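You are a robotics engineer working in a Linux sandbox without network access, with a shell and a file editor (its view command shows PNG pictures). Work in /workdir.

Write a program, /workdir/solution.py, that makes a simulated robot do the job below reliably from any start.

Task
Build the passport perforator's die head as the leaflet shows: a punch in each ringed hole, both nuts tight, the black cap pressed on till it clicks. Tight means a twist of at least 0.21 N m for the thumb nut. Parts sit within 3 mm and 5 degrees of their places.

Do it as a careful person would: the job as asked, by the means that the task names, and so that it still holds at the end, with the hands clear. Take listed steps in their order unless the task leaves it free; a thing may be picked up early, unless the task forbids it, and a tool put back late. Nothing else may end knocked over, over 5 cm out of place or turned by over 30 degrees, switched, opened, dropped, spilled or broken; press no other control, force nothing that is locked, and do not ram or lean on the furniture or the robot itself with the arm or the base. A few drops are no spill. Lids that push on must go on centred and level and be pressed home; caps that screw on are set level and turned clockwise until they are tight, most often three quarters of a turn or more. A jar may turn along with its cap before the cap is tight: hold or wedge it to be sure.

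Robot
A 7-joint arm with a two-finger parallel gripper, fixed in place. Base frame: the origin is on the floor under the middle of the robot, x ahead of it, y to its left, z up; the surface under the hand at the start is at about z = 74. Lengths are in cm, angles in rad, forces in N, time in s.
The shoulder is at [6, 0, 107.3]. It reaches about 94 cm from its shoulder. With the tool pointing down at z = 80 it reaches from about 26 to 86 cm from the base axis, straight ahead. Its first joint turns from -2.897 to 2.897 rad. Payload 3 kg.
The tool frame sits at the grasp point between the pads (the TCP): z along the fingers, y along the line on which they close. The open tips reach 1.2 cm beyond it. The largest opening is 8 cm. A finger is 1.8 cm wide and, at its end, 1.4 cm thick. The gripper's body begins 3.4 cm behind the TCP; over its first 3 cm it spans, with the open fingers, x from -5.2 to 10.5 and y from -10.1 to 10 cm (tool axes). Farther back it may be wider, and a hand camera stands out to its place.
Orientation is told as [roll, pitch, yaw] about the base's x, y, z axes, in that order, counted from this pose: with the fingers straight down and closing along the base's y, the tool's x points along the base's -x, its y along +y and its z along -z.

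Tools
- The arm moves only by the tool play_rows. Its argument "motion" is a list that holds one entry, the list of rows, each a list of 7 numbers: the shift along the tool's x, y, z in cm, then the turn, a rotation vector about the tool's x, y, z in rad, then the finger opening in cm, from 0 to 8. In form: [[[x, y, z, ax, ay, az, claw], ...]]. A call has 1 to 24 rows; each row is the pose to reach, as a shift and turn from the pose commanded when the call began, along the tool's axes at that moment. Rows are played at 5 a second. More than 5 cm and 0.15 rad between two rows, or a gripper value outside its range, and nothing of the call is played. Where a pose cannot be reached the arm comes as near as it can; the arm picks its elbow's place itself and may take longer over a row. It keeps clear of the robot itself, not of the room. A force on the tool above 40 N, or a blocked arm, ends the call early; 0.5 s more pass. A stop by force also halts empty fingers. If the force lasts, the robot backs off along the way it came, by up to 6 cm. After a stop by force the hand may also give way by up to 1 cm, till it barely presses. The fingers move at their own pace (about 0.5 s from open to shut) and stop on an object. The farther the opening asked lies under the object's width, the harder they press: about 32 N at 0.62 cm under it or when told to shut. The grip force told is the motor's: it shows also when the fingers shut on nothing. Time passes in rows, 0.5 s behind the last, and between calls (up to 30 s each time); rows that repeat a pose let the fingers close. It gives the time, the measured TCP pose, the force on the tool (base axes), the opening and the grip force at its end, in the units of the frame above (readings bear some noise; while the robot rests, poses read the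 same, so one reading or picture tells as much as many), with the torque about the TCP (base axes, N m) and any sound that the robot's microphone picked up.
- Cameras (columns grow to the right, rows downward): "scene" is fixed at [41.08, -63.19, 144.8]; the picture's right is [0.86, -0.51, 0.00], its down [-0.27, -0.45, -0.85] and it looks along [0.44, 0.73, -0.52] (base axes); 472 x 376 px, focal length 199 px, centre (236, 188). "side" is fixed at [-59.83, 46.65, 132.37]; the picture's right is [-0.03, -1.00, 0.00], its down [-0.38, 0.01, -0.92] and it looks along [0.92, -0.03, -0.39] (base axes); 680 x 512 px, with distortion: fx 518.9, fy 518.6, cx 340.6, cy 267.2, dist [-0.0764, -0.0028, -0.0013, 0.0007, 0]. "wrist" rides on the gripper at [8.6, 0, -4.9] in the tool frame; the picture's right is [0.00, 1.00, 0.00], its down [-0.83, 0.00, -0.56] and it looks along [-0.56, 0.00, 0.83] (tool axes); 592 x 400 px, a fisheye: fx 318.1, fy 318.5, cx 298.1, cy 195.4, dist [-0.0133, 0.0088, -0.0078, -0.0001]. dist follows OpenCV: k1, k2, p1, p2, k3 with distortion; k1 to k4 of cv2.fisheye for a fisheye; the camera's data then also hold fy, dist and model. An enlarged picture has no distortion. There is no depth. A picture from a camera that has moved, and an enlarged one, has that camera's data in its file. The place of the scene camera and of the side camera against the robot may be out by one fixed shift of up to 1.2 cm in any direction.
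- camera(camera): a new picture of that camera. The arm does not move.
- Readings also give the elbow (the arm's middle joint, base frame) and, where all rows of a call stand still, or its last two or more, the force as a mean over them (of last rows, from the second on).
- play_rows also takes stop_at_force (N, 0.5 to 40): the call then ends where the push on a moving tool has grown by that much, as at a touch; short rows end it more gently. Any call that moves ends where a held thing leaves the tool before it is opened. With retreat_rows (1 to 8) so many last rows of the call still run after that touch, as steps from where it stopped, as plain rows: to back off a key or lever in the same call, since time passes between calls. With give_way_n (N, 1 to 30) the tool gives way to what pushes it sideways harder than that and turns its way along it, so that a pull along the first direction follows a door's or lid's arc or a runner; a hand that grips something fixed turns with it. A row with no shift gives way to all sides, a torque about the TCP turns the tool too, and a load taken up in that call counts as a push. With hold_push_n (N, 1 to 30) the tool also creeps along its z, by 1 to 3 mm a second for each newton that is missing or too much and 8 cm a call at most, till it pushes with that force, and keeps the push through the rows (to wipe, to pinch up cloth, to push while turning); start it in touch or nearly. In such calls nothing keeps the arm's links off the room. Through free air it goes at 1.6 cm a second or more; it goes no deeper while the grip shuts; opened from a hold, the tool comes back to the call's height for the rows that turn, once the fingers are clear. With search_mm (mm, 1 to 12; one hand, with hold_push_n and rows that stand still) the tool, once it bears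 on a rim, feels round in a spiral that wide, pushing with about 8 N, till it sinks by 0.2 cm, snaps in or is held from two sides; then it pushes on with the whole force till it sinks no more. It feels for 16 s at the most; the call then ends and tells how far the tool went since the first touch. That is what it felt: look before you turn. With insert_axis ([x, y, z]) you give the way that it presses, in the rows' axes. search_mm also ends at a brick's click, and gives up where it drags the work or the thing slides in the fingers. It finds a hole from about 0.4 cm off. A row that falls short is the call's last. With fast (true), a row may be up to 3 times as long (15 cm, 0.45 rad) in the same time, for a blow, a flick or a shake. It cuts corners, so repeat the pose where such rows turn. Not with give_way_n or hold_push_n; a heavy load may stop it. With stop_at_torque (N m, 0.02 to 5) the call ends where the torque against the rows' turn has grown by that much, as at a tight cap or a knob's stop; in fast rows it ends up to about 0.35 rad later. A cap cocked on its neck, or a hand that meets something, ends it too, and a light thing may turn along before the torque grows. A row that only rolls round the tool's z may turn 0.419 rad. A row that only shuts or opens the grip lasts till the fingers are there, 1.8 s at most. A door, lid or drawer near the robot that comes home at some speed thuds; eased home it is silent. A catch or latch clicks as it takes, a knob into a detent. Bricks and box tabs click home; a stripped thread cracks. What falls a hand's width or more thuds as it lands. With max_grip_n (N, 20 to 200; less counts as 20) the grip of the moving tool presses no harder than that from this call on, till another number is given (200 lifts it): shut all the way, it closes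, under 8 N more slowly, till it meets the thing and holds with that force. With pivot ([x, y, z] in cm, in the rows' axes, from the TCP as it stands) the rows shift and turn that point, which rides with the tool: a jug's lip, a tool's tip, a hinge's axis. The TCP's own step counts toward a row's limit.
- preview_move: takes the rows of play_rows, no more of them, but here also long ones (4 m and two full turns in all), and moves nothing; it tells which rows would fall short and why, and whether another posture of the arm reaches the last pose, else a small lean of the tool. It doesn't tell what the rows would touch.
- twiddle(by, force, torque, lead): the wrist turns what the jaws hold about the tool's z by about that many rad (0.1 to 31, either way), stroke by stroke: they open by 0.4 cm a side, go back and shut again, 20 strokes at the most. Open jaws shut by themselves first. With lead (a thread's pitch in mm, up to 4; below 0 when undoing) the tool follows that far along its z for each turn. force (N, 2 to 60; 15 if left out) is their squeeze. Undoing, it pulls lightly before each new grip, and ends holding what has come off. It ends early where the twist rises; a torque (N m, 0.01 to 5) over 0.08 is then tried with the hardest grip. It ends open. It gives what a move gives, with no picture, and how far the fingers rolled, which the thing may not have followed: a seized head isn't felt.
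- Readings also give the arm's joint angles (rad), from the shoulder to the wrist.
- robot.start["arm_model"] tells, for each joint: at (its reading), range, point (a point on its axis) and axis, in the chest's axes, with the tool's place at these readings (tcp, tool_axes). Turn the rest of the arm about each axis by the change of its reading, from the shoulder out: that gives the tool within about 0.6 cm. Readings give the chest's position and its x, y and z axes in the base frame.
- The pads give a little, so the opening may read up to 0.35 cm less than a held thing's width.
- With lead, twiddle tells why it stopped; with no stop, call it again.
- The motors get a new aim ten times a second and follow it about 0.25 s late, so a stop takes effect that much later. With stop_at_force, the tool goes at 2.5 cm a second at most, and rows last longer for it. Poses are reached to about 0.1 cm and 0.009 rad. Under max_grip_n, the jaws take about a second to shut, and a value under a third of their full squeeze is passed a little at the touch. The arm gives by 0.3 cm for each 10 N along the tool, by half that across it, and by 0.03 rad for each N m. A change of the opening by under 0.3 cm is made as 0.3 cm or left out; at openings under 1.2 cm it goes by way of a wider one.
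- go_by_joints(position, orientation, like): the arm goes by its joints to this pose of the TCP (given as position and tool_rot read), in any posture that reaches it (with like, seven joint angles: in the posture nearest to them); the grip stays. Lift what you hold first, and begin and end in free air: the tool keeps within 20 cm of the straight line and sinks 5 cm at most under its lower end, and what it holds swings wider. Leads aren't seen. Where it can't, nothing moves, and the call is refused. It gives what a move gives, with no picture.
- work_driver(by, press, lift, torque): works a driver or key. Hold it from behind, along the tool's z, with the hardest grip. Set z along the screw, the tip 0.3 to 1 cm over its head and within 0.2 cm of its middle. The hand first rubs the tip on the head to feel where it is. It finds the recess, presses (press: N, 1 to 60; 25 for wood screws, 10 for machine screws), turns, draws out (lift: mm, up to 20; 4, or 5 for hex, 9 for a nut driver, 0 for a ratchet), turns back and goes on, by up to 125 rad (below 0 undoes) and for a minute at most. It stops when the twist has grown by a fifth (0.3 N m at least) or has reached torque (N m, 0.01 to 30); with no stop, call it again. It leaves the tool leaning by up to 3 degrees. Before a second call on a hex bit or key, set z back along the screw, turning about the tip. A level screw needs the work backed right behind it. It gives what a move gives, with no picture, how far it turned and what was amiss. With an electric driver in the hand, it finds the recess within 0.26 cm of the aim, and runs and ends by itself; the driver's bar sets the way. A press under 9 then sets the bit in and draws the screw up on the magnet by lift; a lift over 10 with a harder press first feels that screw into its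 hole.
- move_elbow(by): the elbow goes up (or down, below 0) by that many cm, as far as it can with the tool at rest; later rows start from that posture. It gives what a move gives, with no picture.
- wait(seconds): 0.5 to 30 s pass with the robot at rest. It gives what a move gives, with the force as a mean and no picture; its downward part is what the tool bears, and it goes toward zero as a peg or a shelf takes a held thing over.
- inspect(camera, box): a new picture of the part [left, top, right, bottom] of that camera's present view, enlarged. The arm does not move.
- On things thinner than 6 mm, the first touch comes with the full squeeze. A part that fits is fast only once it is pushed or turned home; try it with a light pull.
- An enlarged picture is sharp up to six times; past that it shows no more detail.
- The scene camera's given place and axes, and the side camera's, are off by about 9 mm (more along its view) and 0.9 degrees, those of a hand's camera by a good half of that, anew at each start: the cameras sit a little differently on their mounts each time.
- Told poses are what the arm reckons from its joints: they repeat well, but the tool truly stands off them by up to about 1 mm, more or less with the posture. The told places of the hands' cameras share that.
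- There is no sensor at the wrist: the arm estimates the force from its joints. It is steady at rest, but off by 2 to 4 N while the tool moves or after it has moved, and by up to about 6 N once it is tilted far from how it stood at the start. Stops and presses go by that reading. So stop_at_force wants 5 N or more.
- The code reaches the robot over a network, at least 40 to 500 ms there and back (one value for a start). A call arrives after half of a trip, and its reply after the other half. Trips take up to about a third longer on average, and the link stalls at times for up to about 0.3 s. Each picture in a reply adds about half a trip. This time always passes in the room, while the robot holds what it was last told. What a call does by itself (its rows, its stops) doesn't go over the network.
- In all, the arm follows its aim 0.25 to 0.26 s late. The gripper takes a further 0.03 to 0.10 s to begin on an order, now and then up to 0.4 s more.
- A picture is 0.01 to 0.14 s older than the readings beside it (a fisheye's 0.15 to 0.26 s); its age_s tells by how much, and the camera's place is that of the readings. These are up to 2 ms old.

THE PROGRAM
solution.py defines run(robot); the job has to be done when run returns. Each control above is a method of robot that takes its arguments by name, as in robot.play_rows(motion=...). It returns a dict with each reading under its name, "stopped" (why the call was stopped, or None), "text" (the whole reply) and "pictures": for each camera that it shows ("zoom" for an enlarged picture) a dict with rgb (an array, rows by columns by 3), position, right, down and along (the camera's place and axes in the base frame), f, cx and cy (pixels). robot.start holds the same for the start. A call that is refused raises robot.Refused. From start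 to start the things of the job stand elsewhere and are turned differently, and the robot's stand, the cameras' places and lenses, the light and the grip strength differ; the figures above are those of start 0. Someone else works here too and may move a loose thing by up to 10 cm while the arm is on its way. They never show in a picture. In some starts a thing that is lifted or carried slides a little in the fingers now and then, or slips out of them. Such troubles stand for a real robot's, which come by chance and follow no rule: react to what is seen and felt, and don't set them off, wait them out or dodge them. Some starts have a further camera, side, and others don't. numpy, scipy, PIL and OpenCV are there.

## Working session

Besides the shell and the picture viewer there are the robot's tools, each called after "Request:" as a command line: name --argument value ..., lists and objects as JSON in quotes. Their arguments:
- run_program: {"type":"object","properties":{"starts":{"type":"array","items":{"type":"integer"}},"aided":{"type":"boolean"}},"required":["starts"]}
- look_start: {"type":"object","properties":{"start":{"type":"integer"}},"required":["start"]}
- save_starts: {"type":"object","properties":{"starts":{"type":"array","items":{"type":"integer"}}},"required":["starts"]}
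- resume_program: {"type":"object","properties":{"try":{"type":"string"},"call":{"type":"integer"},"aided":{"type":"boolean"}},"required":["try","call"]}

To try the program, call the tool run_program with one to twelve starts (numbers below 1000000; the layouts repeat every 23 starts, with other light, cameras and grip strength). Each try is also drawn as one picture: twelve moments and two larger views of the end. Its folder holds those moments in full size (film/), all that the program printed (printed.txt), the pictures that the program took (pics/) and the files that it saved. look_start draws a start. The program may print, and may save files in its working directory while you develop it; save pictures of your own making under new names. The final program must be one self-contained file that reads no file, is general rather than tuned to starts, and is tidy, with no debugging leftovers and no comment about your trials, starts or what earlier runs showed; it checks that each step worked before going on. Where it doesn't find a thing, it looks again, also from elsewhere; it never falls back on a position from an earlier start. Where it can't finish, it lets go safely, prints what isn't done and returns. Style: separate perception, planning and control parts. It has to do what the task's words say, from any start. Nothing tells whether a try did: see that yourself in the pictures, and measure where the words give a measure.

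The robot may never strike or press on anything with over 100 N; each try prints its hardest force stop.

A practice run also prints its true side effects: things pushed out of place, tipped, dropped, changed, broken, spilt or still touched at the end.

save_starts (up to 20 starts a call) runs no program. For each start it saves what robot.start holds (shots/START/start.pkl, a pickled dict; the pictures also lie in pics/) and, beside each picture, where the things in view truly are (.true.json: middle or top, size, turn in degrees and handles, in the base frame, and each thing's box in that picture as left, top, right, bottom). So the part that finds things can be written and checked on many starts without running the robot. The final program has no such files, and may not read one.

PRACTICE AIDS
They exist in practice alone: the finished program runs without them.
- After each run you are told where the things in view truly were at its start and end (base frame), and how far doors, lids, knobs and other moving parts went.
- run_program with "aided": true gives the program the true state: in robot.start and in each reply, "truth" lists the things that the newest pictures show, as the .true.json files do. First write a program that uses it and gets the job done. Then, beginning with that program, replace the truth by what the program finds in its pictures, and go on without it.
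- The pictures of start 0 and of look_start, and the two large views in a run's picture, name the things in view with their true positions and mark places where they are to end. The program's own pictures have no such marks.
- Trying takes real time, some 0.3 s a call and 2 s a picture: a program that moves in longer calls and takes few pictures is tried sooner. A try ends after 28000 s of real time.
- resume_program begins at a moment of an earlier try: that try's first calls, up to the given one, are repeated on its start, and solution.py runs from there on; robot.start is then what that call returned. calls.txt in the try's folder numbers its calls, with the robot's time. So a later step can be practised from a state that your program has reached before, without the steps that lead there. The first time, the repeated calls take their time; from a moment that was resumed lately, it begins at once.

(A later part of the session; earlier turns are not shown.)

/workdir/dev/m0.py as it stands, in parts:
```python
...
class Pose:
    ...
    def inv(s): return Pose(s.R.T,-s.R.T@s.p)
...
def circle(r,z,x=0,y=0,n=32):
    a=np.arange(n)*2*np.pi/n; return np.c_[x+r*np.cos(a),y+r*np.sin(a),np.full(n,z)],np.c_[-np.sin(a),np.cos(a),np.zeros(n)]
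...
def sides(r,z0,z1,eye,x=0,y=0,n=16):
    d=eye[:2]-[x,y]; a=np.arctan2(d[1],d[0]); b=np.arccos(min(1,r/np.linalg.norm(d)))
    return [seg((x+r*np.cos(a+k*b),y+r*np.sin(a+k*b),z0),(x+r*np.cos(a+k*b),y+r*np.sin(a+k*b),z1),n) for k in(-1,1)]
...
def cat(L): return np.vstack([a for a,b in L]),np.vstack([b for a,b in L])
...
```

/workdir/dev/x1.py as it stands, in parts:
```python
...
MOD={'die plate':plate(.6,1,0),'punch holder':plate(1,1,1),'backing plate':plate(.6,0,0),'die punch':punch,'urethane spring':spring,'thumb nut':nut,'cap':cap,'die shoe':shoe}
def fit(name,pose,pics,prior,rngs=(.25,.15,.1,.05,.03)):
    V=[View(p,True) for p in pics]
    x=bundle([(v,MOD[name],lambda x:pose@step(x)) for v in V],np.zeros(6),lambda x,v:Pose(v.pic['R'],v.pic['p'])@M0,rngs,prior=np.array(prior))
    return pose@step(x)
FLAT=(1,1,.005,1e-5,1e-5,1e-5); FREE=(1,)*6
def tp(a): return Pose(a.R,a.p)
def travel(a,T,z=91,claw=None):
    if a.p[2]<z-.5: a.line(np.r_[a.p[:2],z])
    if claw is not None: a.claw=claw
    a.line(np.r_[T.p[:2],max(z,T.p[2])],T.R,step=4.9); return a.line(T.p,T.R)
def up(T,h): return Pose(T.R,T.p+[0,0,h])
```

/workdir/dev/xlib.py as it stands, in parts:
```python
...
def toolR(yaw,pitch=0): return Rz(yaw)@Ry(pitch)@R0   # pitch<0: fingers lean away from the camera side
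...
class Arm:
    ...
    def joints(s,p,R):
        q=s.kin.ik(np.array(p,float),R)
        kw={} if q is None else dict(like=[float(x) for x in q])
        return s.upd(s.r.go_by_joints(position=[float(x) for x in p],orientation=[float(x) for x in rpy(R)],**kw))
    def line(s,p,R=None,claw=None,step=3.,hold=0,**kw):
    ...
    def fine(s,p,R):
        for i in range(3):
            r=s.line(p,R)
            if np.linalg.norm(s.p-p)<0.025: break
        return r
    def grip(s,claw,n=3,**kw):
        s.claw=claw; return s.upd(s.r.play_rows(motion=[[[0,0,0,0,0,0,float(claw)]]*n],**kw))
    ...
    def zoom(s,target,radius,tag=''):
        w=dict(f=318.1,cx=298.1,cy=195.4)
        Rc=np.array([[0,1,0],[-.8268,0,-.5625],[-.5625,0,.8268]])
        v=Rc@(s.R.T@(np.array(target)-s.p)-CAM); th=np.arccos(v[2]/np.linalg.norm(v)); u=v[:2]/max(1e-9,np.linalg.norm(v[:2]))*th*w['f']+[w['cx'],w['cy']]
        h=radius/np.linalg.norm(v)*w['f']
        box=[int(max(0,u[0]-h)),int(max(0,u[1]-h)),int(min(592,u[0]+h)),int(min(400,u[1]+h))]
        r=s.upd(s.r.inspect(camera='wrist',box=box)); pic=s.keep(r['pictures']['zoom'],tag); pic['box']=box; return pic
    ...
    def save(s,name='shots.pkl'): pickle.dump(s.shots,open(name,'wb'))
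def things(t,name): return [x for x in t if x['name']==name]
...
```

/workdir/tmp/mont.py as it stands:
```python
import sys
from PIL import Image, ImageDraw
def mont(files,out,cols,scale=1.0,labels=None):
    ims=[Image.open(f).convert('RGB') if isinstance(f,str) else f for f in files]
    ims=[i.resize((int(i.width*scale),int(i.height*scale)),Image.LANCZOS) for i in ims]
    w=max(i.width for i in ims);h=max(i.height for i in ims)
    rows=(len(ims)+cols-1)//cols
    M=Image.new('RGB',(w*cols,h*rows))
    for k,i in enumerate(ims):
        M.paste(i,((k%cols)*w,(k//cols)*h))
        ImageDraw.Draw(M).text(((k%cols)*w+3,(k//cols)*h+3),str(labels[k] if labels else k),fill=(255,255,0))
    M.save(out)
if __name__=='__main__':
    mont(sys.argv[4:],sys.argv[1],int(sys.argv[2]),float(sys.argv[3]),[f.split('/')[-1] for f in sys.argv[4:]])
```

```bash
cd /workdir && cat > solution.py <<'EOF'
import sys; sys.path.insert(0,'/workdir/dev')
from x1 import *
def run(robot):
    a=Arm(robot); a.claw=0
    def P(tag,r): print(tag,r['time'],r['position'],r['tool_rot'],r['ft_force'],r['wrist_torque'],r['finger_gap'],r['stopped'] and r['stopped'][:40],[l for l in r['text'].split('\n') if l.split(':')[0] not in('time','position','tool_rot','ft_force','wrist_torque','finger_gap','finger_force','joint angles','elbow','chest position','chest axes','mean force') and not l.startswith(('joints','stopped'))],flush=True)
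    def nuts(): print('   nut',[(t['centre'],t['yaw'],t['tilt']) for t in things(a.truth,'thumb nut')+things(a.truth,'backing plate') if t['centre'][0]<70])
    def roll(by,claw,lead=0,pre=0,**kw):
        n=int(np.ceil(abs(by)/.41)); a.claw=claw
        return a.upd(robot.play_rows(motion=[[[0,0,0,0,0,0,claw]]*pre+[[0,0,float(lead*by*k/n/2/np.pi),0,0,float(by*k/n),claw] for k in range(1,n+1)]],**kw))
    def run_down(total):
        done=0
        while done<total-.1:
            by=min(1.75-a.q[6],total-done); t=time.time()
            P('turn',roll(by,0,.125,1,stop_at_torque=.25)); done+=by
            P('back',roll(-3.3-a.q[6],3.6,0,1)); print('   real',round(time.time()-t,1))
    try:
        run_down(30); a.zoom(tp(a)([0,0,1.5]),3,'nut'); nuts()
        a.line(a.p+[0,0,8])
        G=Pose(None,[80.7,28.9,74]); yaw=.37; h=1.45; g=Pose(toolR(yaw,-.4),G([0,0,h])); a.claw=4.2
        a.joints(g.p+[-10,-3,14],g.R); travel(a,up(g,4),claw=4.2,z=86); P('hover',a.last); G=fit('thumb nut',G,[a.zoom(G([0,0,1.5]),3.5,'nut')],FLAT)
        g.p=G([0,0,h]); a.line(g.p,g.R); a.fine(g.p,g.R); P('close',a.grip(0,4)); H=tp(a).inv()@G; H.p[1]=0
        top=np.array([46.7,37.2,83]); t0=Pose(toolR(.6,-.4),top+[0,0,h+1.5]); a.line(a.p+[-2,0,8]); travel(a,t0,z=89)
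        MOD['post']=lambda x,e:(*cat([circle(.39,-.15),circle(.3,0)]+sides(.39,-1.4,-.15,e,n=30)),[(0,0,.39,-3,-.15)],[])
        pic=a.zoom(tp(a)([0,0,2.5]),3,'held'); Q=fit('post',Pose(None,top),[pic],FLAT); H2=tp(a).inv()@fit('thumb nut',tp(a)@H,[pic],(.05,.05,.05,.05,.05,1e-5),(.2,.1,.05,.03)); print('post',Q.p,'in hand',H2.p,H.p,H2.R[:,2],H.R[:,2])
        t0.p=Q.p+[0,0,.4]-t0.R@H2.p; a.fine(t0.p,t0.R); P('at',a.last); print(t0.p)
        P('set',a.line(t0.p-[0,0,1.6],step=.2,stop_at_force=6)); a.zoom(tp(a)([0,0,1.5]),3,'set'); nuts()
        a.grip(4); a.line(a.p+[0,0,3]); a.line(np.r_[Q.p[:2],87],toolR(1.5)); a.line(a.p,toolR(3.9)); a.fine(np.r_[Q.p[:2],83.87],toolR(3.9)); P('over',a.last); print(a.q)
        run_down(30); a.zoom(tp(a)([0,0,1.5]),3,'nut'); nuts()
    finally: a.save()
EOF
sed -n 228,250p runs/010_start0/calls.txt | cut -c1-150
```

```text
228 335.2 s play_rows
229 337.8 s play_rows
230 340.6 s play_rows
231 341.6 s play_rows
232 341.9 s inspect
233 343.1 s play_rows
234 344.1 s play_rows
235 345.1 s play_rows
236 347.6 s play_rows
237 348.0 s inspect
238 351.1 s play_rows
239 353.5 s play_rows
240 353.8 s inspect
241 414.8 s twiddle
242 415.1 s inspect
243 475.6 s twiddle
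244 475.9 s inspect
245 536.1 s twiddle
246 536.4 s inspect
247 596.5 s twiddle
248 596.8 s inspect
```

Request:
resume_program --try "010_start0" --call 237 --aided true

```text
start 0: the program ran to its end; ended at 488 s after 57 calls; force stops 0; side effects: none; picture: runs/011_start0/film.png
truly, at the start (base frame, cm): die shoe middle [41.6, 42.2, 78.5], turned 136.0 degrees; die plate middle [33.6, 30.8, 74.3], turned -66.0 degrees; punch holder middle [18.3, 58.4, 75.5], turned 86.0 degrees; backing plate middle [25.2, 81.6, 75.9], turned -8.0 degrees; die punch middle [65.2, 18.5, 75.9], turned 161.0 degrees; die punch middle [49.4, 53.2, 75.9], turned -46.0 degrees; die punch middle [58.1, 48.2, 75.9], turned 131.0 degrees; die punch middle [69.1, 17.6, 75.9], turned 11.0 degrees; die punch middle [49.4, 25.3, 75.9], turned 96.0 degrees; die punch middle [46.3, 18.9, 75.9], turned 146.0 degrees; die punch middle [82.4, 34.1, 75.9], turned 5.0 degrees; die punch middle [57.0, 42.2, 75.9], turned -122.0 degrees; urethane spring middle [28.5, 50.4, 75.2], turned -178.0 degrees; urethane spring middle [53.9, 36.6, 75.2], turned 28.0 degrees; thumb nut middle [80.7, 28.9, 74.7], turned -3.0 degrees; thumb nut middle [59.2, 23.8, 74.7], turned 130.0 degrees
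truly, at the end (base frame, cm): die shoe middle [41.6, 42.2, 78.5], turned 136.0 degrees; die plate middle [41.5, 42.2, 76.1], turned 136.0 degrees; punch holder middle [41.6, 42.1, 79.4], turned 135.0 degrees; backing plate middle [41.6, 42.2, 81.7], turned -44.0 degrees; die punch middle [43.3, 37.9, 79.0], turned -97.0 degrees; die punch middle [45.8, 40.5, 79.0], turned -160.0 degrees; die punch middle [39.9, 46.4, 79.0], turned 36.0 degrees; die punch middle [69.1, 17.6, 75.9], turned 11.0 degrees; die punch middle [40.3, 40.9, 79.0], turned 19.0 degrees; die punch middle [40.1, 43.6, 79.0], turned -127.0 degrees; die punch middle [37.3, 43.8, 79.0], turned 4.0 degrees; urethane spring middle [36.5, 47.0, 77.6], turned -177.0 degrees; thumb nut middle [46.6, 37.3, 82.5], turned 114.0 degrees; thumb nut middle [36.5, 47.1, 82.4], turned -8.0 degrees; strike cap middle [60.9, 44.6, 74.9], turned 124.0 degrees; punch block middle [67.2, 31.8, 75.2], turned -45.0 degrees
, 0.37] [1.0, -1.5, 6.3] [0.07, 0.45, 0.07] 2.73 None []
median px [1.19]
median px [0.44]
post [46.579  37.2824 82.9999] in hand [0.6274 0.0221 1.4374] [0.6583 0.     1.4148] [-0.3932 -0.0028 -0.9195] [-0.3903 -0.     -0.9207]
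at 425.9 [46.61, 37.32, 84.97] [0.001, -0.395, 0.6] [1.5, -1.9, -2.3] [0.39, 0.03, 0.0] 2.73 None []
[46.6064 37.2744 84.9682]
set 428.3 [46.58, 37.31, 83.84] [0.001, -0.395, 0.6] [2.0, -0.2, -0.6] [0.15, 0.11, 0.14] 2.73 stopped in row 8: the force on the tool  []
   nut [([46.6, 37.3, 83.0], 10.0, 0), ([36.6, 47.1, 82.4], -8.0, 0), ([41.7, 42.2, 81.7], -44.0, 0)]
over 441.7 [46.56, 37.22, 83.86] [-0.003, 0.005, -2.388] [1.7, 0.9, 0.7] [-0.2, 0.2, 0.01] 4.02 None []
[ 0.056  0.497  0.661  2.197 -0.538  0.602 -2.786]
turn 445.3 [46.6, 37.26, 83.79] [0.005, 0.002, -0.641] [1.9, 1.5, -1.4] [-0.19, 0.24, -0.01] 2.73 None []
back 448.7 [46.56, 37.23, 83.79] [-0.002, 0.007, -2.321] [1.7, 0.6, -0.8] [-0.08, 0.23, -0.19] 3.63 None []
   real 14.7
turn 451.2 [46.52, 37.33, 83.76] [-0.003, -0.002, 2.554] [0.1, 1.2, 0.2] [-0.01, 0.13, -0.03] 2.73 stopped in row 6: the torque grew by the []
back 453.5 [46.49, 37.35, 83.79] [0.004, 0.004, -2.004] [1.6, -0.1, 0.3] [-0.1, 0.18, -0.17] 3.63 None []
   real 10.9
turn 458.3 [46.56, 37.32, 83.67] [0.0, 0.002, -0.577] [-0.6, 1.1, -1.0] [-0.03, 0.1, -0.19] 2.73 None []
back 461.9 [46.47, 37.35, 83.72] [0.0, 0.003, -2.297] [1.3, 0.5, -1.5] [-0.19, 0.22, -0.24] 3.63 None []
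   real 21.4
turn 464.4 [46.51, 37.31, 83.64] [0.0, 0.002, 2.839] [2.0, 1.4, -0.7] [-0.16, 0.41, -0.09] 2.73 stopped in row 6: the torque grew by the []
back 466.5 [46.54, 37.3, 83.62] [-0.002, -0.002, -1.967] [1.5, 1.5, -1.3] [-0.09, 0.1, -0.1] 3.63 None []
   real 10.4
turn 470.6 [46.53, 37.28, 83.52] [0.003, -0.002, -0.581] [0.6, 1.2, -2.0] [-0.03, 0.29, -0.09] 2.67 None []
back 474.4 [46.48, 37.33, 83.52] [0.002, 0.005, -2.295] [1.1, 0.1, -0.4] [-0.15, 0.14, 0.02] 3.57 None []
   real 21.2
turn 478.1 [46.53, 37.27, 83.44] [0.002, -0.004, -0.611] [1.7, 2.0, -1.3] [-0.26, 0.31, -0.07] 2.7 None []
back 481.9 [46.5, 37.29, 83.44] [0.002, 0.003, -2.304] [1.6, 0.5, -0.9] [-0.15, 0.23, -0.17] 3.6 None []
   real 17.3
turn 484.6 [46.52, 37.29, 83.39] [0.002, 0.002, 2.024] [0.4, 0.5, -1.7] [-0.09, 0.06, -0.03] 2.73 None []
back 487.0 [46.5, 37.32, 83.38] [0.003, 0.002, -2.039] [1.9, -1.0, -1.6] [0.09, 0.2, 0.06] 3.63 None []
   real 11.6
   nut [([46.6, 37.3, 82.5], 114.0, 0), ([36.5, 47.1, 82.4], -8.0, 0), ([41.6, 42.2, 81.7], -44.0, 0)]
```

```bash
cd /workdir; head -24 runs/011_start0/printed.txt | cut -c1-200; tail -3 runs/011_start0/calls.txt; python - <<'EOF'
import pickle,sys
sys.path.insert(0,'tmp')
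from mont import mont
from PIL import Image
S=pickle.load(open('runs/011_start0/shots.pkl','rb'))
mont([Image.fromarray(s['rgb']) for s in S],'tmp/a.png',3,.8,[s['tag'] for s in S])
EOF
```

```text
turn 351.0 [36.57, 47.01, 83.8] [0.0, -0.005, -0.606] [2.7, 0.1, -0.5] [-0.14, 0.11, -0.01] 2.67 None []
back 354.7 [36.45, 47.09, 83.78] [0.007, 0.005, -2.168] [1.8, 1.6, -1.8] [-0.24, 0.15, -0.08] 3.57 None []
   real 17.6
turn 358.4 [36.54, 47.03, 83.69] [-0.004, -0.004, -0.461] [3.7, -2.1, -0.6] [-0.03, 0.14, -0.1] 2.67 None []
back 362.0 [36.46, 47.06, 83.74] [0.005, 0.003, -2.155] [0.1, -0.8, 0.1] [0.09, 0.06, -0.02] 3.57 None []
   real 16.9
turn 366.4 [36.54, 47.06, 83.64] [-0.002, -0.002, -0.47] [3.3, -1.7, 1.1] [-0.1, 0.13, -0.04] 2.73 None []
back 370.0 [36.43, 47.04, 83.67] [0.009, 0.0, -2.142] [0.9, 0.1, -0.5] [-0.08, 0.1, -0.12] 3.63 None []
   real 17.7
turn 373.6 [36.58, 47.03, 83.57] [-0.002, -0.005, -0.466] [2.6, -2.7, 1.5] [0.05, 0.16, -0.1] 2.76 None []
back 377.3 [36.53, 47.02, 83.56] [0.009, 0.002, -2.152] [0.5, 1.0, -1.2] [-0.23, 0.17, -0.15] 3.66 None []
   real 15.9
turn 381.3 [36.57, 47.04, 83.45] [-0.002, -0.005, -0.464] [3.7, -2.1, -0.6] [-0.03, 0.22, -0.1] 2.73 None []
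back 384.9 [36.42, 47.11, 83.44] [0.007, 0.0, -2.146] [1.4, -0.1, -0.6] [0.06, 0.1, -0.02] 3.63 None []
   real 17.8
turn 388.5 [36.54, 47.05, 83.36] [-0.002, -0.005, -0.47] [2.9, 0.0, 0.3] [-0.31, 0.11, -0.09] 2.67 None []
back 392.1 [36.46, 47.08, 83.38] [0.004, 0.0, -2.154] [1.7, 0.4, -0.7] [0.07, 0.22, -0.17] 3.57 None []
   real 19.3
turn 396.6 [36.51, 47.05, 83.32] [-0.002, -0.005, 0.565] [0.6, 0.4, -0.4] [-0.03, 0.23, -0.1] 2.7 None []
back 399.4 [36.46, 47.04, 83.3] [0.004, 0.001, -2.04] [0.5, 0.1, -1.1] [-0.01, 0.13, -0.05] 3.6 None []
   real 18.5
   nut [([36.6, 47.1, 82.4], -8.0, 0), ([41.7, 42.2, 81.7], -44.0, 0)]
hover 409.4 [80.73, 28.97, 79.49] [-0.002, -0.408, 0.365] [2.9, -0.4, 0.7] [0.11, 0.32, 0.1] 4.2 None []
median px [1.05]
292 484.6 s play_rows
293 487.0 s play_rows
294 487.3 s inspect
```

View /workdir/tmp/a.png

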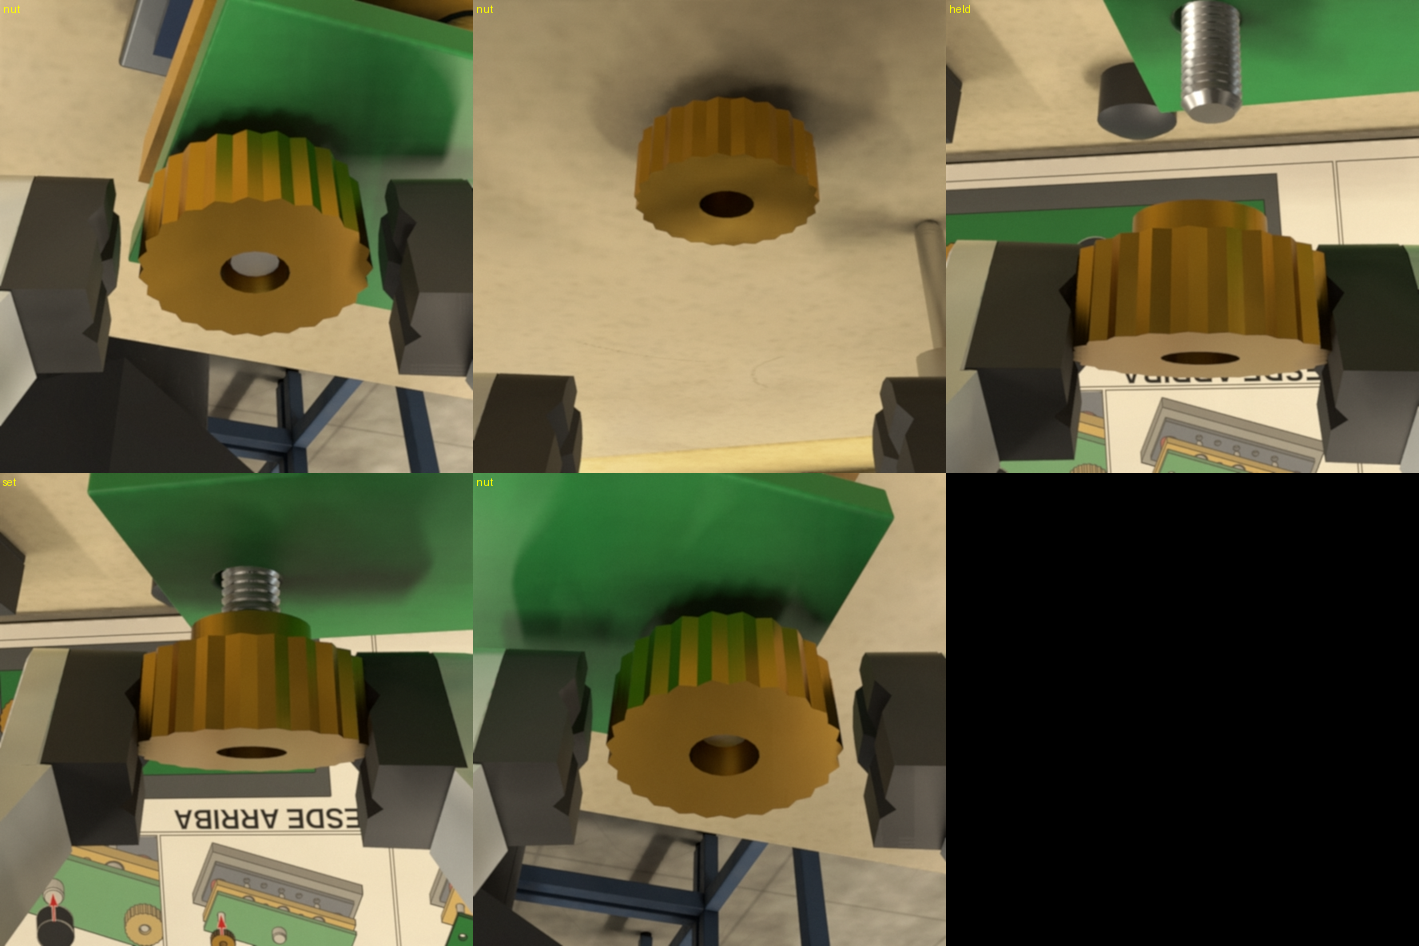

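```bash
cd /workdir && cat > solution.py <<'EOF'
import sys; sys.path.insert(0,'/workdir/dev')
from x1 import *
def run(robot):
    a=Arm(robot); a.claw=3.6
    def P(tag,r): print(tag,r['time'],r['position'],r['tool_rot'],r['ft_force'],r['wrist_torque'],r['finger_gap'],r['finger_force'],r['stopped'] and r['stopped'][:240],[l for l in r['text'].split('\n') if l.split(':')[0] not in('time','position','tool_rot','ft_force','wrist_torque','finger_gap','finger_force','joint angles','elbow','chest position','chest axes','mean force') and not l.startswith(('joints','stopped'))],flush=True)
    def nuts(): print('   nut',[(t['centre'],t['yaw'],t['tilt']) for t in things(a.truth,'thumb nut')+things(a.truth,'backing plate')+things(a.truth,'strike cap') if t['centre'][0]<70])
    def roll(by,claw,lead=0,pre=0,**kw):
        n=int(np.ceil(abs(by)/.41)); a.claw=claw
        return a.upd(robot.play_rows(motion=[[[0,0,0,0,0,0,claw]]*pre+[[0,0,float(lead*by*k/n/2/np.pi),0,0,float(by*k/n),claw] for k in range(1,n+1)]],**kw))
    def run_down(total):
        done=0
        while done<total-.1:
            by=min(1.75-a.q[6],total-done); t=time.time()
            P('turn',roll(by,0,.125,1)); done+=by
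            P('back',roll(-3.3-a.q[6],3.6,0,1))
    try:
        run_down(12); a.zoom(tp(a)([0,0,1.5]),3,'nut'); nuts()
        a.line(a.p+[0,0,3]); a.line([36.5,47.05,86.2]); a.fine([36.5,47.05,83.3],a.R)
        for k in range(3):
            t=time.time(); r=a.upd(robot.twiddle(by=10,lead=1.25,torque=.3)); P('tw',r); print(time.time()-t); a.zoom(tp(a)([0,0,1.5]),3,'nut'); nuts()
            if r['stopped']: break
        print(r.keys())
    finally: a.save()
EOF
```

```text
(no output)
```

Request:
resume_program --try "011_start0" --call 294 --aided true

```text
start 0: the program ran to its end; ended at 554 s after 14 calls; force stops 0; side effects: none; picture: runs/012_start0/film.png
truly, at the start (base frame, cm): die shoe middle [41.6, 42.2, 78.5], turned 136.0 degrees; die plate middle [33.6, 30.8, 74.3], turned -66.0 degrees; punch holder middle [18.3, 58.4, 75.5], turned 86.0 degrees; backing plate middle [25.2, 81.6, 75.9], turned -8.0 degrees; die punch middle [65.2, 18.5, 75.9], turned 161.0 degrees; die punch middle [49.4, 53.2, 75.9], turned -46.0 degrees; die punch middle [58.1, 48.2, 75.9], turned 131.0 degrees; die punch middle [69.1, 17.6, 75.9], turned 11.0 degrees; die punch middle [49.4, 25.3, 75.9], turned 96.0 degrees; die punch middle [46.3, 18.9, 75.9], turned 146.0 degrees; die punch middle [82.4, 34.1, 75.9], turned 5.0 degrees; die punch middle [57.0, 42.2, 75.9], turned -122.0 degrees; urethane spring middle [28.5, 50.4, 75.2], turned -178.0 degrees; urethane spring middle [53.9, 36.6, 75.2], turned 28.0 degrees; thumb nut middle [80.7, 28.9, 74.7], turned -3.0 degrees; thumb nut middle [59.2, 23.8, 74.7], turned 130.0 degrees
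truly, at the end (base frame, cm): die shoe middle [41.6, 42.2, 78.5], turned 136.0 degrees; die plate middle [41.5, 42.2, 76.1], turned 136.0 degrees; punch holder middle [41.6, 42.1, 79.4], turned 136.0 degrees; backing plate middle [41.6, 42.1, 81.7], turned -44.0 degrees; die punch middle [69.1, 17.6, 75.9], turned 11.0 degrees; die punch middle [37.3, 43.8, 79.0], turned 4.0 degrees; urethane spring middle [36.5, 47.0, 77.6], turned -177.0 degrees; thumb nut middle [46.6, 37.3, 82.3], turned 151.0 degrees; thumb nut middle [36.5, 47.1, 82.2], turned -149.0 degrees; strike cap middle [60.9, 44.6, 74.9], turned 124.0 degrees; die plate rest middle [25.2, 68.4, 74.7], turned -45.0 degrees; leaflet middle [67.0, 59.9, 87.3], turned -47.0 degrees; punch block middle [67.2, 31.8, 75.2], turned -45.0 degrees
turn 491.9 [46.52, 37.29, 83.26] [0.001, -0.004, -0.573] [2.5, -0.4, -0.2] [0.09, 0.23, -0.07] 2.7 32.3 None []
back 496.4 [46.54, 37.3, 83.26] [0.0, 0.003, -2.304] [1.6, -1.3, -0.6] [0.06, 0.23, -0.09] 3.6 0.3 None []
turn 500.0 [46.49, 37.29, 83.17] [0.0, 0.0, -0.604] [1.7, 2.7, 0.1] [-0.21, 0.07, -0.17] 2.76 32.5 None []
back 503.5 [46.57, 37.24, 83.18] [0.0, -0.002, -2.309] [1.4, 1.9, -0.5] [-0.18, 0.18, -0.16] 3.66 0.1 None []
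turn 506.1 [46.52, 37.21, 83.14] [-0.002, 0.0, 1.358] [0.2, -2.3, 1.1] [0.06, 0.27, 0.04] 2.67 32.2 None []
back 508.7 [46.57, 37.34, 83.15] [0.002, 0.0, -2.121] [0.8, 0.8, -1.0] [-0.14, 0.16, -0.06] 3.57 0.1 None []
   nut [([46.6, 37.3, 82.3], 151.0, 0), ([36.6, 47.1, 82.4], -8.0, 0), ([41.6, 42.2, 81.7], -44.0, 0), ([60.9, 44.6, 74.9], 124.0, 0)]
tw 553.4 [36.5, 47.07, 83.19] [0.0, 0.01, 1.801] [1.0, 0.1, 0.1] [-0.06, 0.15, -0.09] 4.29 0.0 the twist at the wrist rose to the torque asked for ['fingers rolled: 8.57', 'strokes: 5']
89.0510184764862
   nut [([46.6, 37.3, 82.3], 151.0, 0), ([36.5, 47.1, 82.2], -149.0, 0), ([41.6, 42.1, 81.7], -44.0, 0), ([60.9, 44.6, 74.9], 124.0, 0)]
dict_keys(['stopped', 'text', 'time', 'position', 'tool_rot', 'ft_force', 'mean force', 'wrist_torque', 'finger_gap', 'finger_force', 'joint angles', 'elbow', 'chest position', 'chest axes', 'fingers rolled', 'strokes', 'truth', 'pictures'])
```

```bash
cd /workdir; cat runs/012_start0/printed.txt | cut -c1-500; tail -8 runs/012_start0/calls.txt
```

```text
turn 491.9 [46.52, 37.29, 83.26] [0.001, -0.004, -0.573] [2.5, -0.4, -0.2] [0.09, 0.23, -0.07] 2.7 32.3 None []
back 496.4 [46.54, 37.3, 83.26] [0.0, 0.003, -2.304] [1.6, -1.3, -0.6] [0.06, 0.23, -0.09] 3.6 0.3 None []
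turn 500.0 [46.49, 37.29, 83.17] [0.0, 0.0, -0.604] [1.7, 2.7, 0.1] [-0.21, 0.07, -0.17] 2.76 32.5 None []
back 503.5 [46.57, 37.24, 83.18] [0.0, -0.002, -2.309] [1.4, 1.9, -0.5] [-0.18, 0.18, -0.16] 3.66 0.1 None []
turn 506.1 [46.52, 37.21, 83.14] [-0.002, 0.0, 1.358] [0.2, -2.3, 1.1] [0.06, 0.27, 0.04] 2.67 32.2 None []
back 508.7 [46.57, 37.34, 83.15] [0.002, 0.0, -2.121] [0.8, 0.8, -1.0] [-0.14, 0.16, -0.06] 3.57 0.1 None []
   nut [([46.6, 37.3, 82.3], 151.0, 0), ([36.6, 47.1, 82.4], -8.0, 0), ([41.6, 42.2, 81.7], -44.0, 0), ([60.9, 44.6, 74.9], 124.0, 0)]
tw 553.4 [36.5, 47.07, 83.19] [0.0, 0.01, 1.801] [1.0, 0.1, 0.1] [-0.06, 0.15, -0.09] 4.29 0.0 the twist at the wrist rose to the torque asked for ['fingers rolled: 8.57', 'strokes: 5']
89.0510184764862
   nut [([46.6, 37.3, 82.3], 151.0, 0), ([36.5, 47.1, 82.2], -149.0, 0), ([41.6, 42.1, 81.7], -44.0, 0), ([60.9, 44.6, 74.9], 124.0, 0)]
dict_keys(['stopped', 'text', 'time', 'position', 'tool_rot', 'ft_force', 'mean force', 'wrist_torque', 'finger_gap', 'finger_force', 'joint angles', 'elbow', 'chest position', 'chest axes', 'fingers rolled', 'strokes', 'truth', 'pictures'])
301 509.1 s inspect
302 510.3 s play_rows
303 512.1 s play_rows
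304 513.1 s play_rows
305 514.1 s play_rows
306 515.2 s play_rows
307 553.4 s twiddle
308 553.7 s inspect
```

```bash
cd /workdir
cat > solution.py <<'EOF'
import sys; sys.path.insert(0,'/workdir/dev')
from x1 import *
def run(robot):
    a=Arm(robot); a.claw=4.2
    def P(tag,r): print(tag,r['time'],r['position'],r['tool_rot'],r['ft_force'],r['wrist_torque'],r['finger_gap'],r['finger_force'],r['stopped'] and r['stopped'][:240],[l for l in r['text'].split('\n') if l.split(':')[0] not in('time','position','tool_rot','ft_force','wrist_torque','finger_gap','finger_force','joint angles','elbow','chest position','chest axes','mean force') and not l.startswith(('joints','stopped'))],flush=True)
    def nuts(): print('   nut',[(t['centre'],t['yaw'],t['tilt']) for t in things(a.truth,'thumb nut')+things(a.truth,'backing plate')+things(a.truth,'strike cap') if t['centre'][0]<70])
    def over(xy,z,R=None):
        a.line(np.r_[a.p[:2],87]); a.line(np.r_[xy,87],R); a.fine(np.r_[xy,z],a.R)
    try:
        over([46.58,37.28],83.2)
        P('tw2',a.upd(robot.twiddle(by=10,lead=1.25,torque=.3))); a.zoom(tp(a)([0,0,1.5]),3,'nut'); nuts()
        G=Pose(None,[60.9,44.6,74]); h=1.7; yaw=-2.4+2*np.pi; a.line(np.r_[a.p[:2],90]); a.joints([55,38,92],toolR(yaw)); g=Pose(toolR(yaw),G([0,0,h]))
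        travel(a,up(g,4),claw=4.4,z=88); G=fit('cap',G,[a.zoom(G([0,0,1.2]),3,'cap')],FLAT); g.p=G([0,0,h]); a.line(g.p,g.R); a.fine(g.p,g.R); P('close',a.grip(0,4)); H=tp(a).inv()@G; H.p[1]=0
        top=np.array([41.58,42.16,82.6]); t0=Pose(toolR(yaw),top+[0,0,h+1.5]); travel(a,t0,z=88)
        MOD['shank']=lambda x,e:(*cat([circle(.8,-.15),circle(.65,0),circle(.8,-1.1)]+sides(.8,-1.1,-.15,e,n=30)),[(0,0,.8,-3,-.15)],[])
        pic=a.zoom(tp(a)([0,0,3]),3,'held'); Q=fit('shank',Pose(None,top),[pic],FLAT); print(Q.p)
        t0.p=Q.p+[0,0,.4]-t0.R@H.p; a.fine(t0.p,t0.R); P('at',a.last)
        P('set',a.line(t0.p-[0,0,1.8],step=.2,stop_at_force=6)); a.zoom(tp(a)([0,0,1.5]),3,'set'); nuts()
        for k in range(3):
            P('push',a.line(a.p-[0,0,.6],step=.15,hold=2,stop_at_force=14))
        a.zoom(tp(a)([0,0,1.5]),3,'pushed'); nuts()
        a.grip(4.4); a.line(a.p+[0,0,3]); a.zoom(tp(a)([0,0,4.5]),3,'free'); nuts()
        over([46.58,37.28],83.2)
        for tq in (.3,.45,.6,.8,1.1):
            P('tw %s'%tq,a.upd(robot.twiddle(by=3,lead=1.25,torque=tq))); a.zoom(tp(a)([0,0,1.5]),3,'nut'); nuts()
    finally: a.save()
EOF
```

```text
(no output)
```

Request:
resume_program --try "012_start0" --call 308 --aided true

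```text
start 0: the program ran to its end; ended at 716 s after 48 calls; force stops 0; side effects: none; picture: runs/013_start0/film.png
truly, at the start (base frame, cm): die shoe middle [41.6, 42.2, 78.5], turned 136.0 degrees; die plate middle [33.6, 30.8, 74.3], turned -66.0 degrees; punch holder middle [18.3, 58.4, 75.5], turned 86.0 degrees; backing plate middle [25.2, 81.6, 75.9], turned -8.0 degrees; die punch middle [65.2, 18.5, 75.9], turned 161.0 degrees; die punch middle [49.4, 53.2, 75.9], turned -46.0 degrees; die punch middle [58.1, 48.2, 75.9], turned 131.0 degrees; die punch middle [69.1, 17.6, 75.9], turned 11.0 degrees; die punch middle [49.4, 25.3, 75.9], turned 96.0 degrees; die punch middle [46.3, 18.9, 75.9], turned 146.0 degrees; die punch middle [82.4, 34.1, 75.9], turned 5.0 degrees; die punch middle [57.0, 42.2, 75.9], turned -122.0 degrees; urethane spring middle [28.5, 50.4, 75.2], turned -178.0 degrees; urethane spring middle [53.9, 36.6, 75.2], turned 28.0 degrees; thumb nut middle [80.7, 28.9, 74.7], turned -3.0 degrees; thumb nut middle [59.2, 23.8, 74.7], turned 130.0 degrees
truly, at the end (base frame, cm): die shoe middle [41.6, 42.1, 78.5], turned 135.0 degrees; die plate middle [41.6, 42.2, 76.1], turned 136.0 degrees; punch holder middle [41.6, 42.1, 79.4], turned 135.0 degrees; backing plate middle [41.6, 42.1, 81.7], turned -45.0 degrees; die punch middle [43.3, 37.9, 79.0], turned -97.0 degrees; die punch middle [69.1, 17.6, 75.9], turned 11.0 degrees; die punch middle [37.3, 43.8, 79.0], turned 3.0 degrees; urethane spring middle [36.5, 47.0, 77.6], turned -177.0 degrees; thumb nut middle [46.6, 37.2, 82.2], turned -31.0 degrees; thumb nut middle [36.6, 47.0, 82.2], turned -149.0 degrees; strike cap middle [41.6, 42.1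, 82.5], turned 123.0 degrees; punch block middle [67.2, 31.8, 75.2], turned -45.0 degrees; leaflet middle [67.6, 60.5, 87.3], turned -46.0 degrees; die plate rest middle [25.2, 68.4, 74.7], turned -45.0 degrees
45.0, 0), ([41.6, 42.1, 82.6], 123.0, 0)]
push 609.2 [41.53, 42.1, 83.28] [0.003, 0.005, -2.403] [2.3, 0.6, -1.1] [-0.12, 0.17, 0.01] 2.7 31.8 stopped in row 5: the force on the tool changed by as much as was asked; the commanded pose now lies on the row's line, as far along as the tool got []
push 611.1 [41.54, 42.1, 83.28] [0.003, 0.005, -2.403] [1.9, 0.7, -0.6] [-0.19, 0.15, 0.06] 2.7 31.9 stopped in row 5: the force on the tool changed by as much as was asked; the commanded pose now lies on the row's line, as far along as the tool got []
push 613.1 [41.54, 42.1, 83.28] [0.003, 0.005, -2.403] [2.5, 1.0, -0.6] [-0.26, 0.28, -0.01] 2.7 32.3 stopped in row 6: the force on the tool changed by as much as was asked; the commanded pose now lies on the row's line, as far along as the tool got []
   nut [([46.6, 37.3, 82.2], -28.0, 0), ([36.6, 47.1, 82.2], -149.0, 0), ([41.6, 42.1, 81.7], -45.0, 0), ([41.6, 42.1, 82.5], 123.0, 0)]
   nut [([46.6, 37.3, 82.2], -28.0, 0), ([36.6, 47.1, 82.2], -149.0, 0), ([41.6, 42.1, 81.7], -45.0, 0), ([41.5, 42.1, 82.5], 123.0, 0)]
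tw 0.3 632.3 [46.51, 37.21, 83.12] [0.0, -0.009, 0.88] [1.8, 1.0, -1.1] [-0.09, 0.43, -0.2] 4.23 0.0 None ['fingers rolled: 3.002', 'strokes: 2']
   nut [([46.6, 37.3, 82.2], -31.0, 0), ([36.6, 47.1, 82.2], -149.0, 0), ([41.6, 42.1, 81.7], -45.0, 0), ([41.5, 42.1, 82.5], 123.0, 0)]
tw 0.45 652.1 [46.53, 37.26, 83.12] [0.003, 0.0, -0.03] [1.9, 1.6, -0.5] [-0.3, 0.24, -0.04] 4.26 0.1 None ['fingers rolled: 3.002', 'strokes: 3']
   nut [([46.6, 37.3, 82.2], -31.0, 0), ([36.6, 47.1, 82.2], -149.0, 0), ([41.6, 42.1, 81.7], -45.0, 0), ([41.5, 42.1, 82.5], 123.0, 0)]
tw 0.6 669.3 [46.57, 37.17, 83.12] [0.004, -0.005, -0.935] [2.8, 0.5, -1.2] [-0.03, 0.18, -0.08] 4.35 0.0 None ['fingers rolled: 3.002', 'strokes: 3']
   nut [([46.6, 37.3, 82.2], -31.0, 0), ([36.6, 47.1, 82.2], -149.0, 0), ([41.6, 42.1, 81.7], -45.0, 0), ([41.6, 42.1, 82.5], 123.0, 0)]
tw 0.8 692.7 [46.53, 37.24, 83.06] [0.004, 0.005, -0.797] [1.3, 0.7, -1.6] [0.0, 0.1, -0.06] 4.29 0.0 None ['fingers rolled: 3.002', 'strokes: 3']
   nut [([46.6, 37.2, 82.2], -31.0, 0), ([36.6, 47.1, 82.2], -149.0, 0), ([41.6, 42.1, 81.7], -45.0, 0), ([41.6, 42.1, 82.5], 123.0, 0)]
tw 1.1 715.6 [46.54, 37.22, 83.1] [0.007, 0.007, -0.67] [1.2, -0.5, -1.3] [-0.03, 0.23, -0.1] 4.26 0.1 None ['fingers rolled: 3.002', 'strokes: 3']
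   nut [([46.6, 37.2, 82.2], -31.0, 0), ([36.6, 47.0, 82.2], -149.0, 0), ([41.6, 42.1, 81.7], -45.0, 0), ([41.6, 42.1, 82.5], 123.0, 0)]
```

```bash
cd /workdir; d=$(ls -d runs/* | tail -1); echo $d; cat $d/printed.txt | cut -c1-400; python - <<EOF
import pickle,sys
sys.path.insert(0,'tmp')
from mont import mont
from PIL import Image
S=pickle.load(open('$d/shots.pkl','rb'))
mont([Image.fromarray(s['rgb']) for s in S],'tmp/a.png',4,.6,[s['tag'] for s in S])
EOF
```

```text
runs/013_start0
tw2 577.5 [46.53, 37.27, 83.04] [-0.003, -0.002, -0.761] [0.4, 0.3, -1.7] [-0.16, 0.17, -0.11] 4.17 0.1 the twist at the wrist rose to the torque asked for ['fingers rolled: 2.269', 'strokes: 3']
   nut [([46.6, 37.3, 82.2], -28.0, 0), ([36.6, 47.1, 82.2], -149.0, 0), ([41.6, 42.1, 81.7], -45.0, 0), ([60.9, 44.6, 74.9], 124.0, 0)]
median px [0.44]
close 596.0 [60.79, 44.61, 75.65] [-0.002, 0.005, -2.395] [0.9, -1.7, -0.7] [0.02, 0.1, -0.18] 2.7 31.7 None []
median px [1.02]
[41.5737 42.1162 82.599 ]
at 604.1 [41.5, 42.04, 84.69] [0.003, 0.005, -2.402] [2.6, 1.0, -1.2] [-0.19, 0.21, -0.14] 2.7 32.5 None []
set 606.8 [41.53, 42.1, 83.28] [0.003, 0.005, -2.403] [1.5, -0.2, 0.7] [0.02, 0.08, 0.04] 2.7 31.5 stopped in row 10: the force on the tool changed by as much as was asked; the commanded pose now lies on the row's line, as far along as the tool got []
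   nut [([46.6, 37.3, 82.2], -28.0, 0), ([36.6, 47.1, 82.2], -149.0, 0), ([41.6, 42.1, 81.7], -45.0, 0), ([41.6, 42.1, 82.6], 123.0, 0)]
push 609.2 [41.53, 42.1, 83.28] [0.003, 0.005, -2.403] [2.3, 0.6, -1.1] [-0.12, 0.17, 0.01] 2.7 31.8 stopped in row 5: the force on the tool changed by as much as was asked; the commanded pose now lies on the row's line, as far along as the tool got []
push 611.1 [41.54, 42.1, 83.28] [0.003, 0.005, -2.403] [1.9, 0.7, -0.6] [-0.19, 0.15, 0.06] 2.7 31.9 stopped in row 5: the force on the tool changed by as much as was asked; the commanded pose now lies on the row's line, as far along as the tool got []
push 613.1 [41.54, 42.1, 83.28] [0.003, 0.005, -2.403] [2.5, 1.0, -0.6] [-0.26, 0.28, -0.01] 2.7 32.3 stopped in row 6: the force on the tool changed by as much as was asked; the commanded pose now lies on the row's line, as far along as the tool got []
   nut [([46.6, 37.3, 82.2], -28.0, 0), ([36.6, 47.1, 82.2], -149.0, 0), ([41.6, 42.1, 81.7], -45.0, 0), ([41.6, 42.1, 82.5], 123.0, 0)]
   nut [([46.6, 37.3, 82.2], -28.0, 0), ([36.6, 47.1, 82.2], -149.0, 0), ([41.6, 42.1, 81.7], -45.0, 0), ([41.5, 42.1, 82.5], 123.0, 0)]
tw 0.3 632.3 [46.51, 37.21, 83.12] [0.0, -0.009, 0.88] [1.8, 1.0, -1.1] [-0.09, 0.43, -0.2] 4.23 0.0 None ['fingers rolled: 3.002', 'strokes: 2']
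   nut [([46.6, 37.3, 82.2], -31.0, 0), ([36.6, 47.1, 82.2], -149.0, 0), ([41.6, 42.1, 81.7], -45.0, 0), ([41.5, 42.1, 82.5], 123.0, 0)]
tw 0.45 652.1 [46.53, 37.26, 83.12] [0.003, 0.0, -0.03] [1.9, 1.6, -0.5] [-0.3, 0.24, -0.04] 4.26 0.1 None ['fingers rolled: 3.002', 'strokes: 3']
   nut [([46.6, 37.3, 82.2], -31.0, 0), ([36.6, 47.1, 82.2], -149.0, 0), ([41.6, 42.1, 81.7], -45.0, 0), ([41.5, 42.1, 82.5], 123.0, 0)]
tw 0.6 669.3 [46.57, 37.17, 83.12] [0.004, -0.005, -0.935] [2.8, 0.5, -1.2] [-0.03, 0.18, -0.08] 4.35 0.0 None ['fingers rolled: 3.002', 'strokes: 3']
   nut [([46.6, 37.3, 82.2], -31.0, 0), ([36.6, 47.1, 82.2], -149.0, 0), ([41.6, 42.1, 81.7], -45.0, 0), ([41.6, 42.1, 82.5], 123.0, 0)]
tw 0.8 692.7 [46.53, 37.24, 83.06] [0.004, 0.005, -0.797] [1.3, 0.7, -1.6] [0.0, 0.1, -0.06] 4.29 0.0 None ['fingers rolled: 3.002', 'strokes: 3']
   nut [([46.6, 37.2, 82.2], -31.0, 0), ([36.6, 47.1, 82.2], -149.0, 0), ([41.6, 42.1, 81.7], -45.0, 0), ([41.6, 42.1, 82.5], 123.0, 0)]
tw 1.1 715.6 [46.54, 37.22, 83.1] [0.007, 0.007, -0.67] [1.2, -0.5, -1.3] [-0.03, 0.23, -0.1] 4.26 0.1 None ['fingers rolled: 3.002', 'strokes: 3']
   nut [([46.6, 37.2, 82.2], -31.0, 0), ([36.6, 47.0, 82.2], -149.0, 0), ([41.6, 42.1, 81.7], -45.0, 0), ([41.6, 42.1, 82.5], 123.0, 0)]
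```

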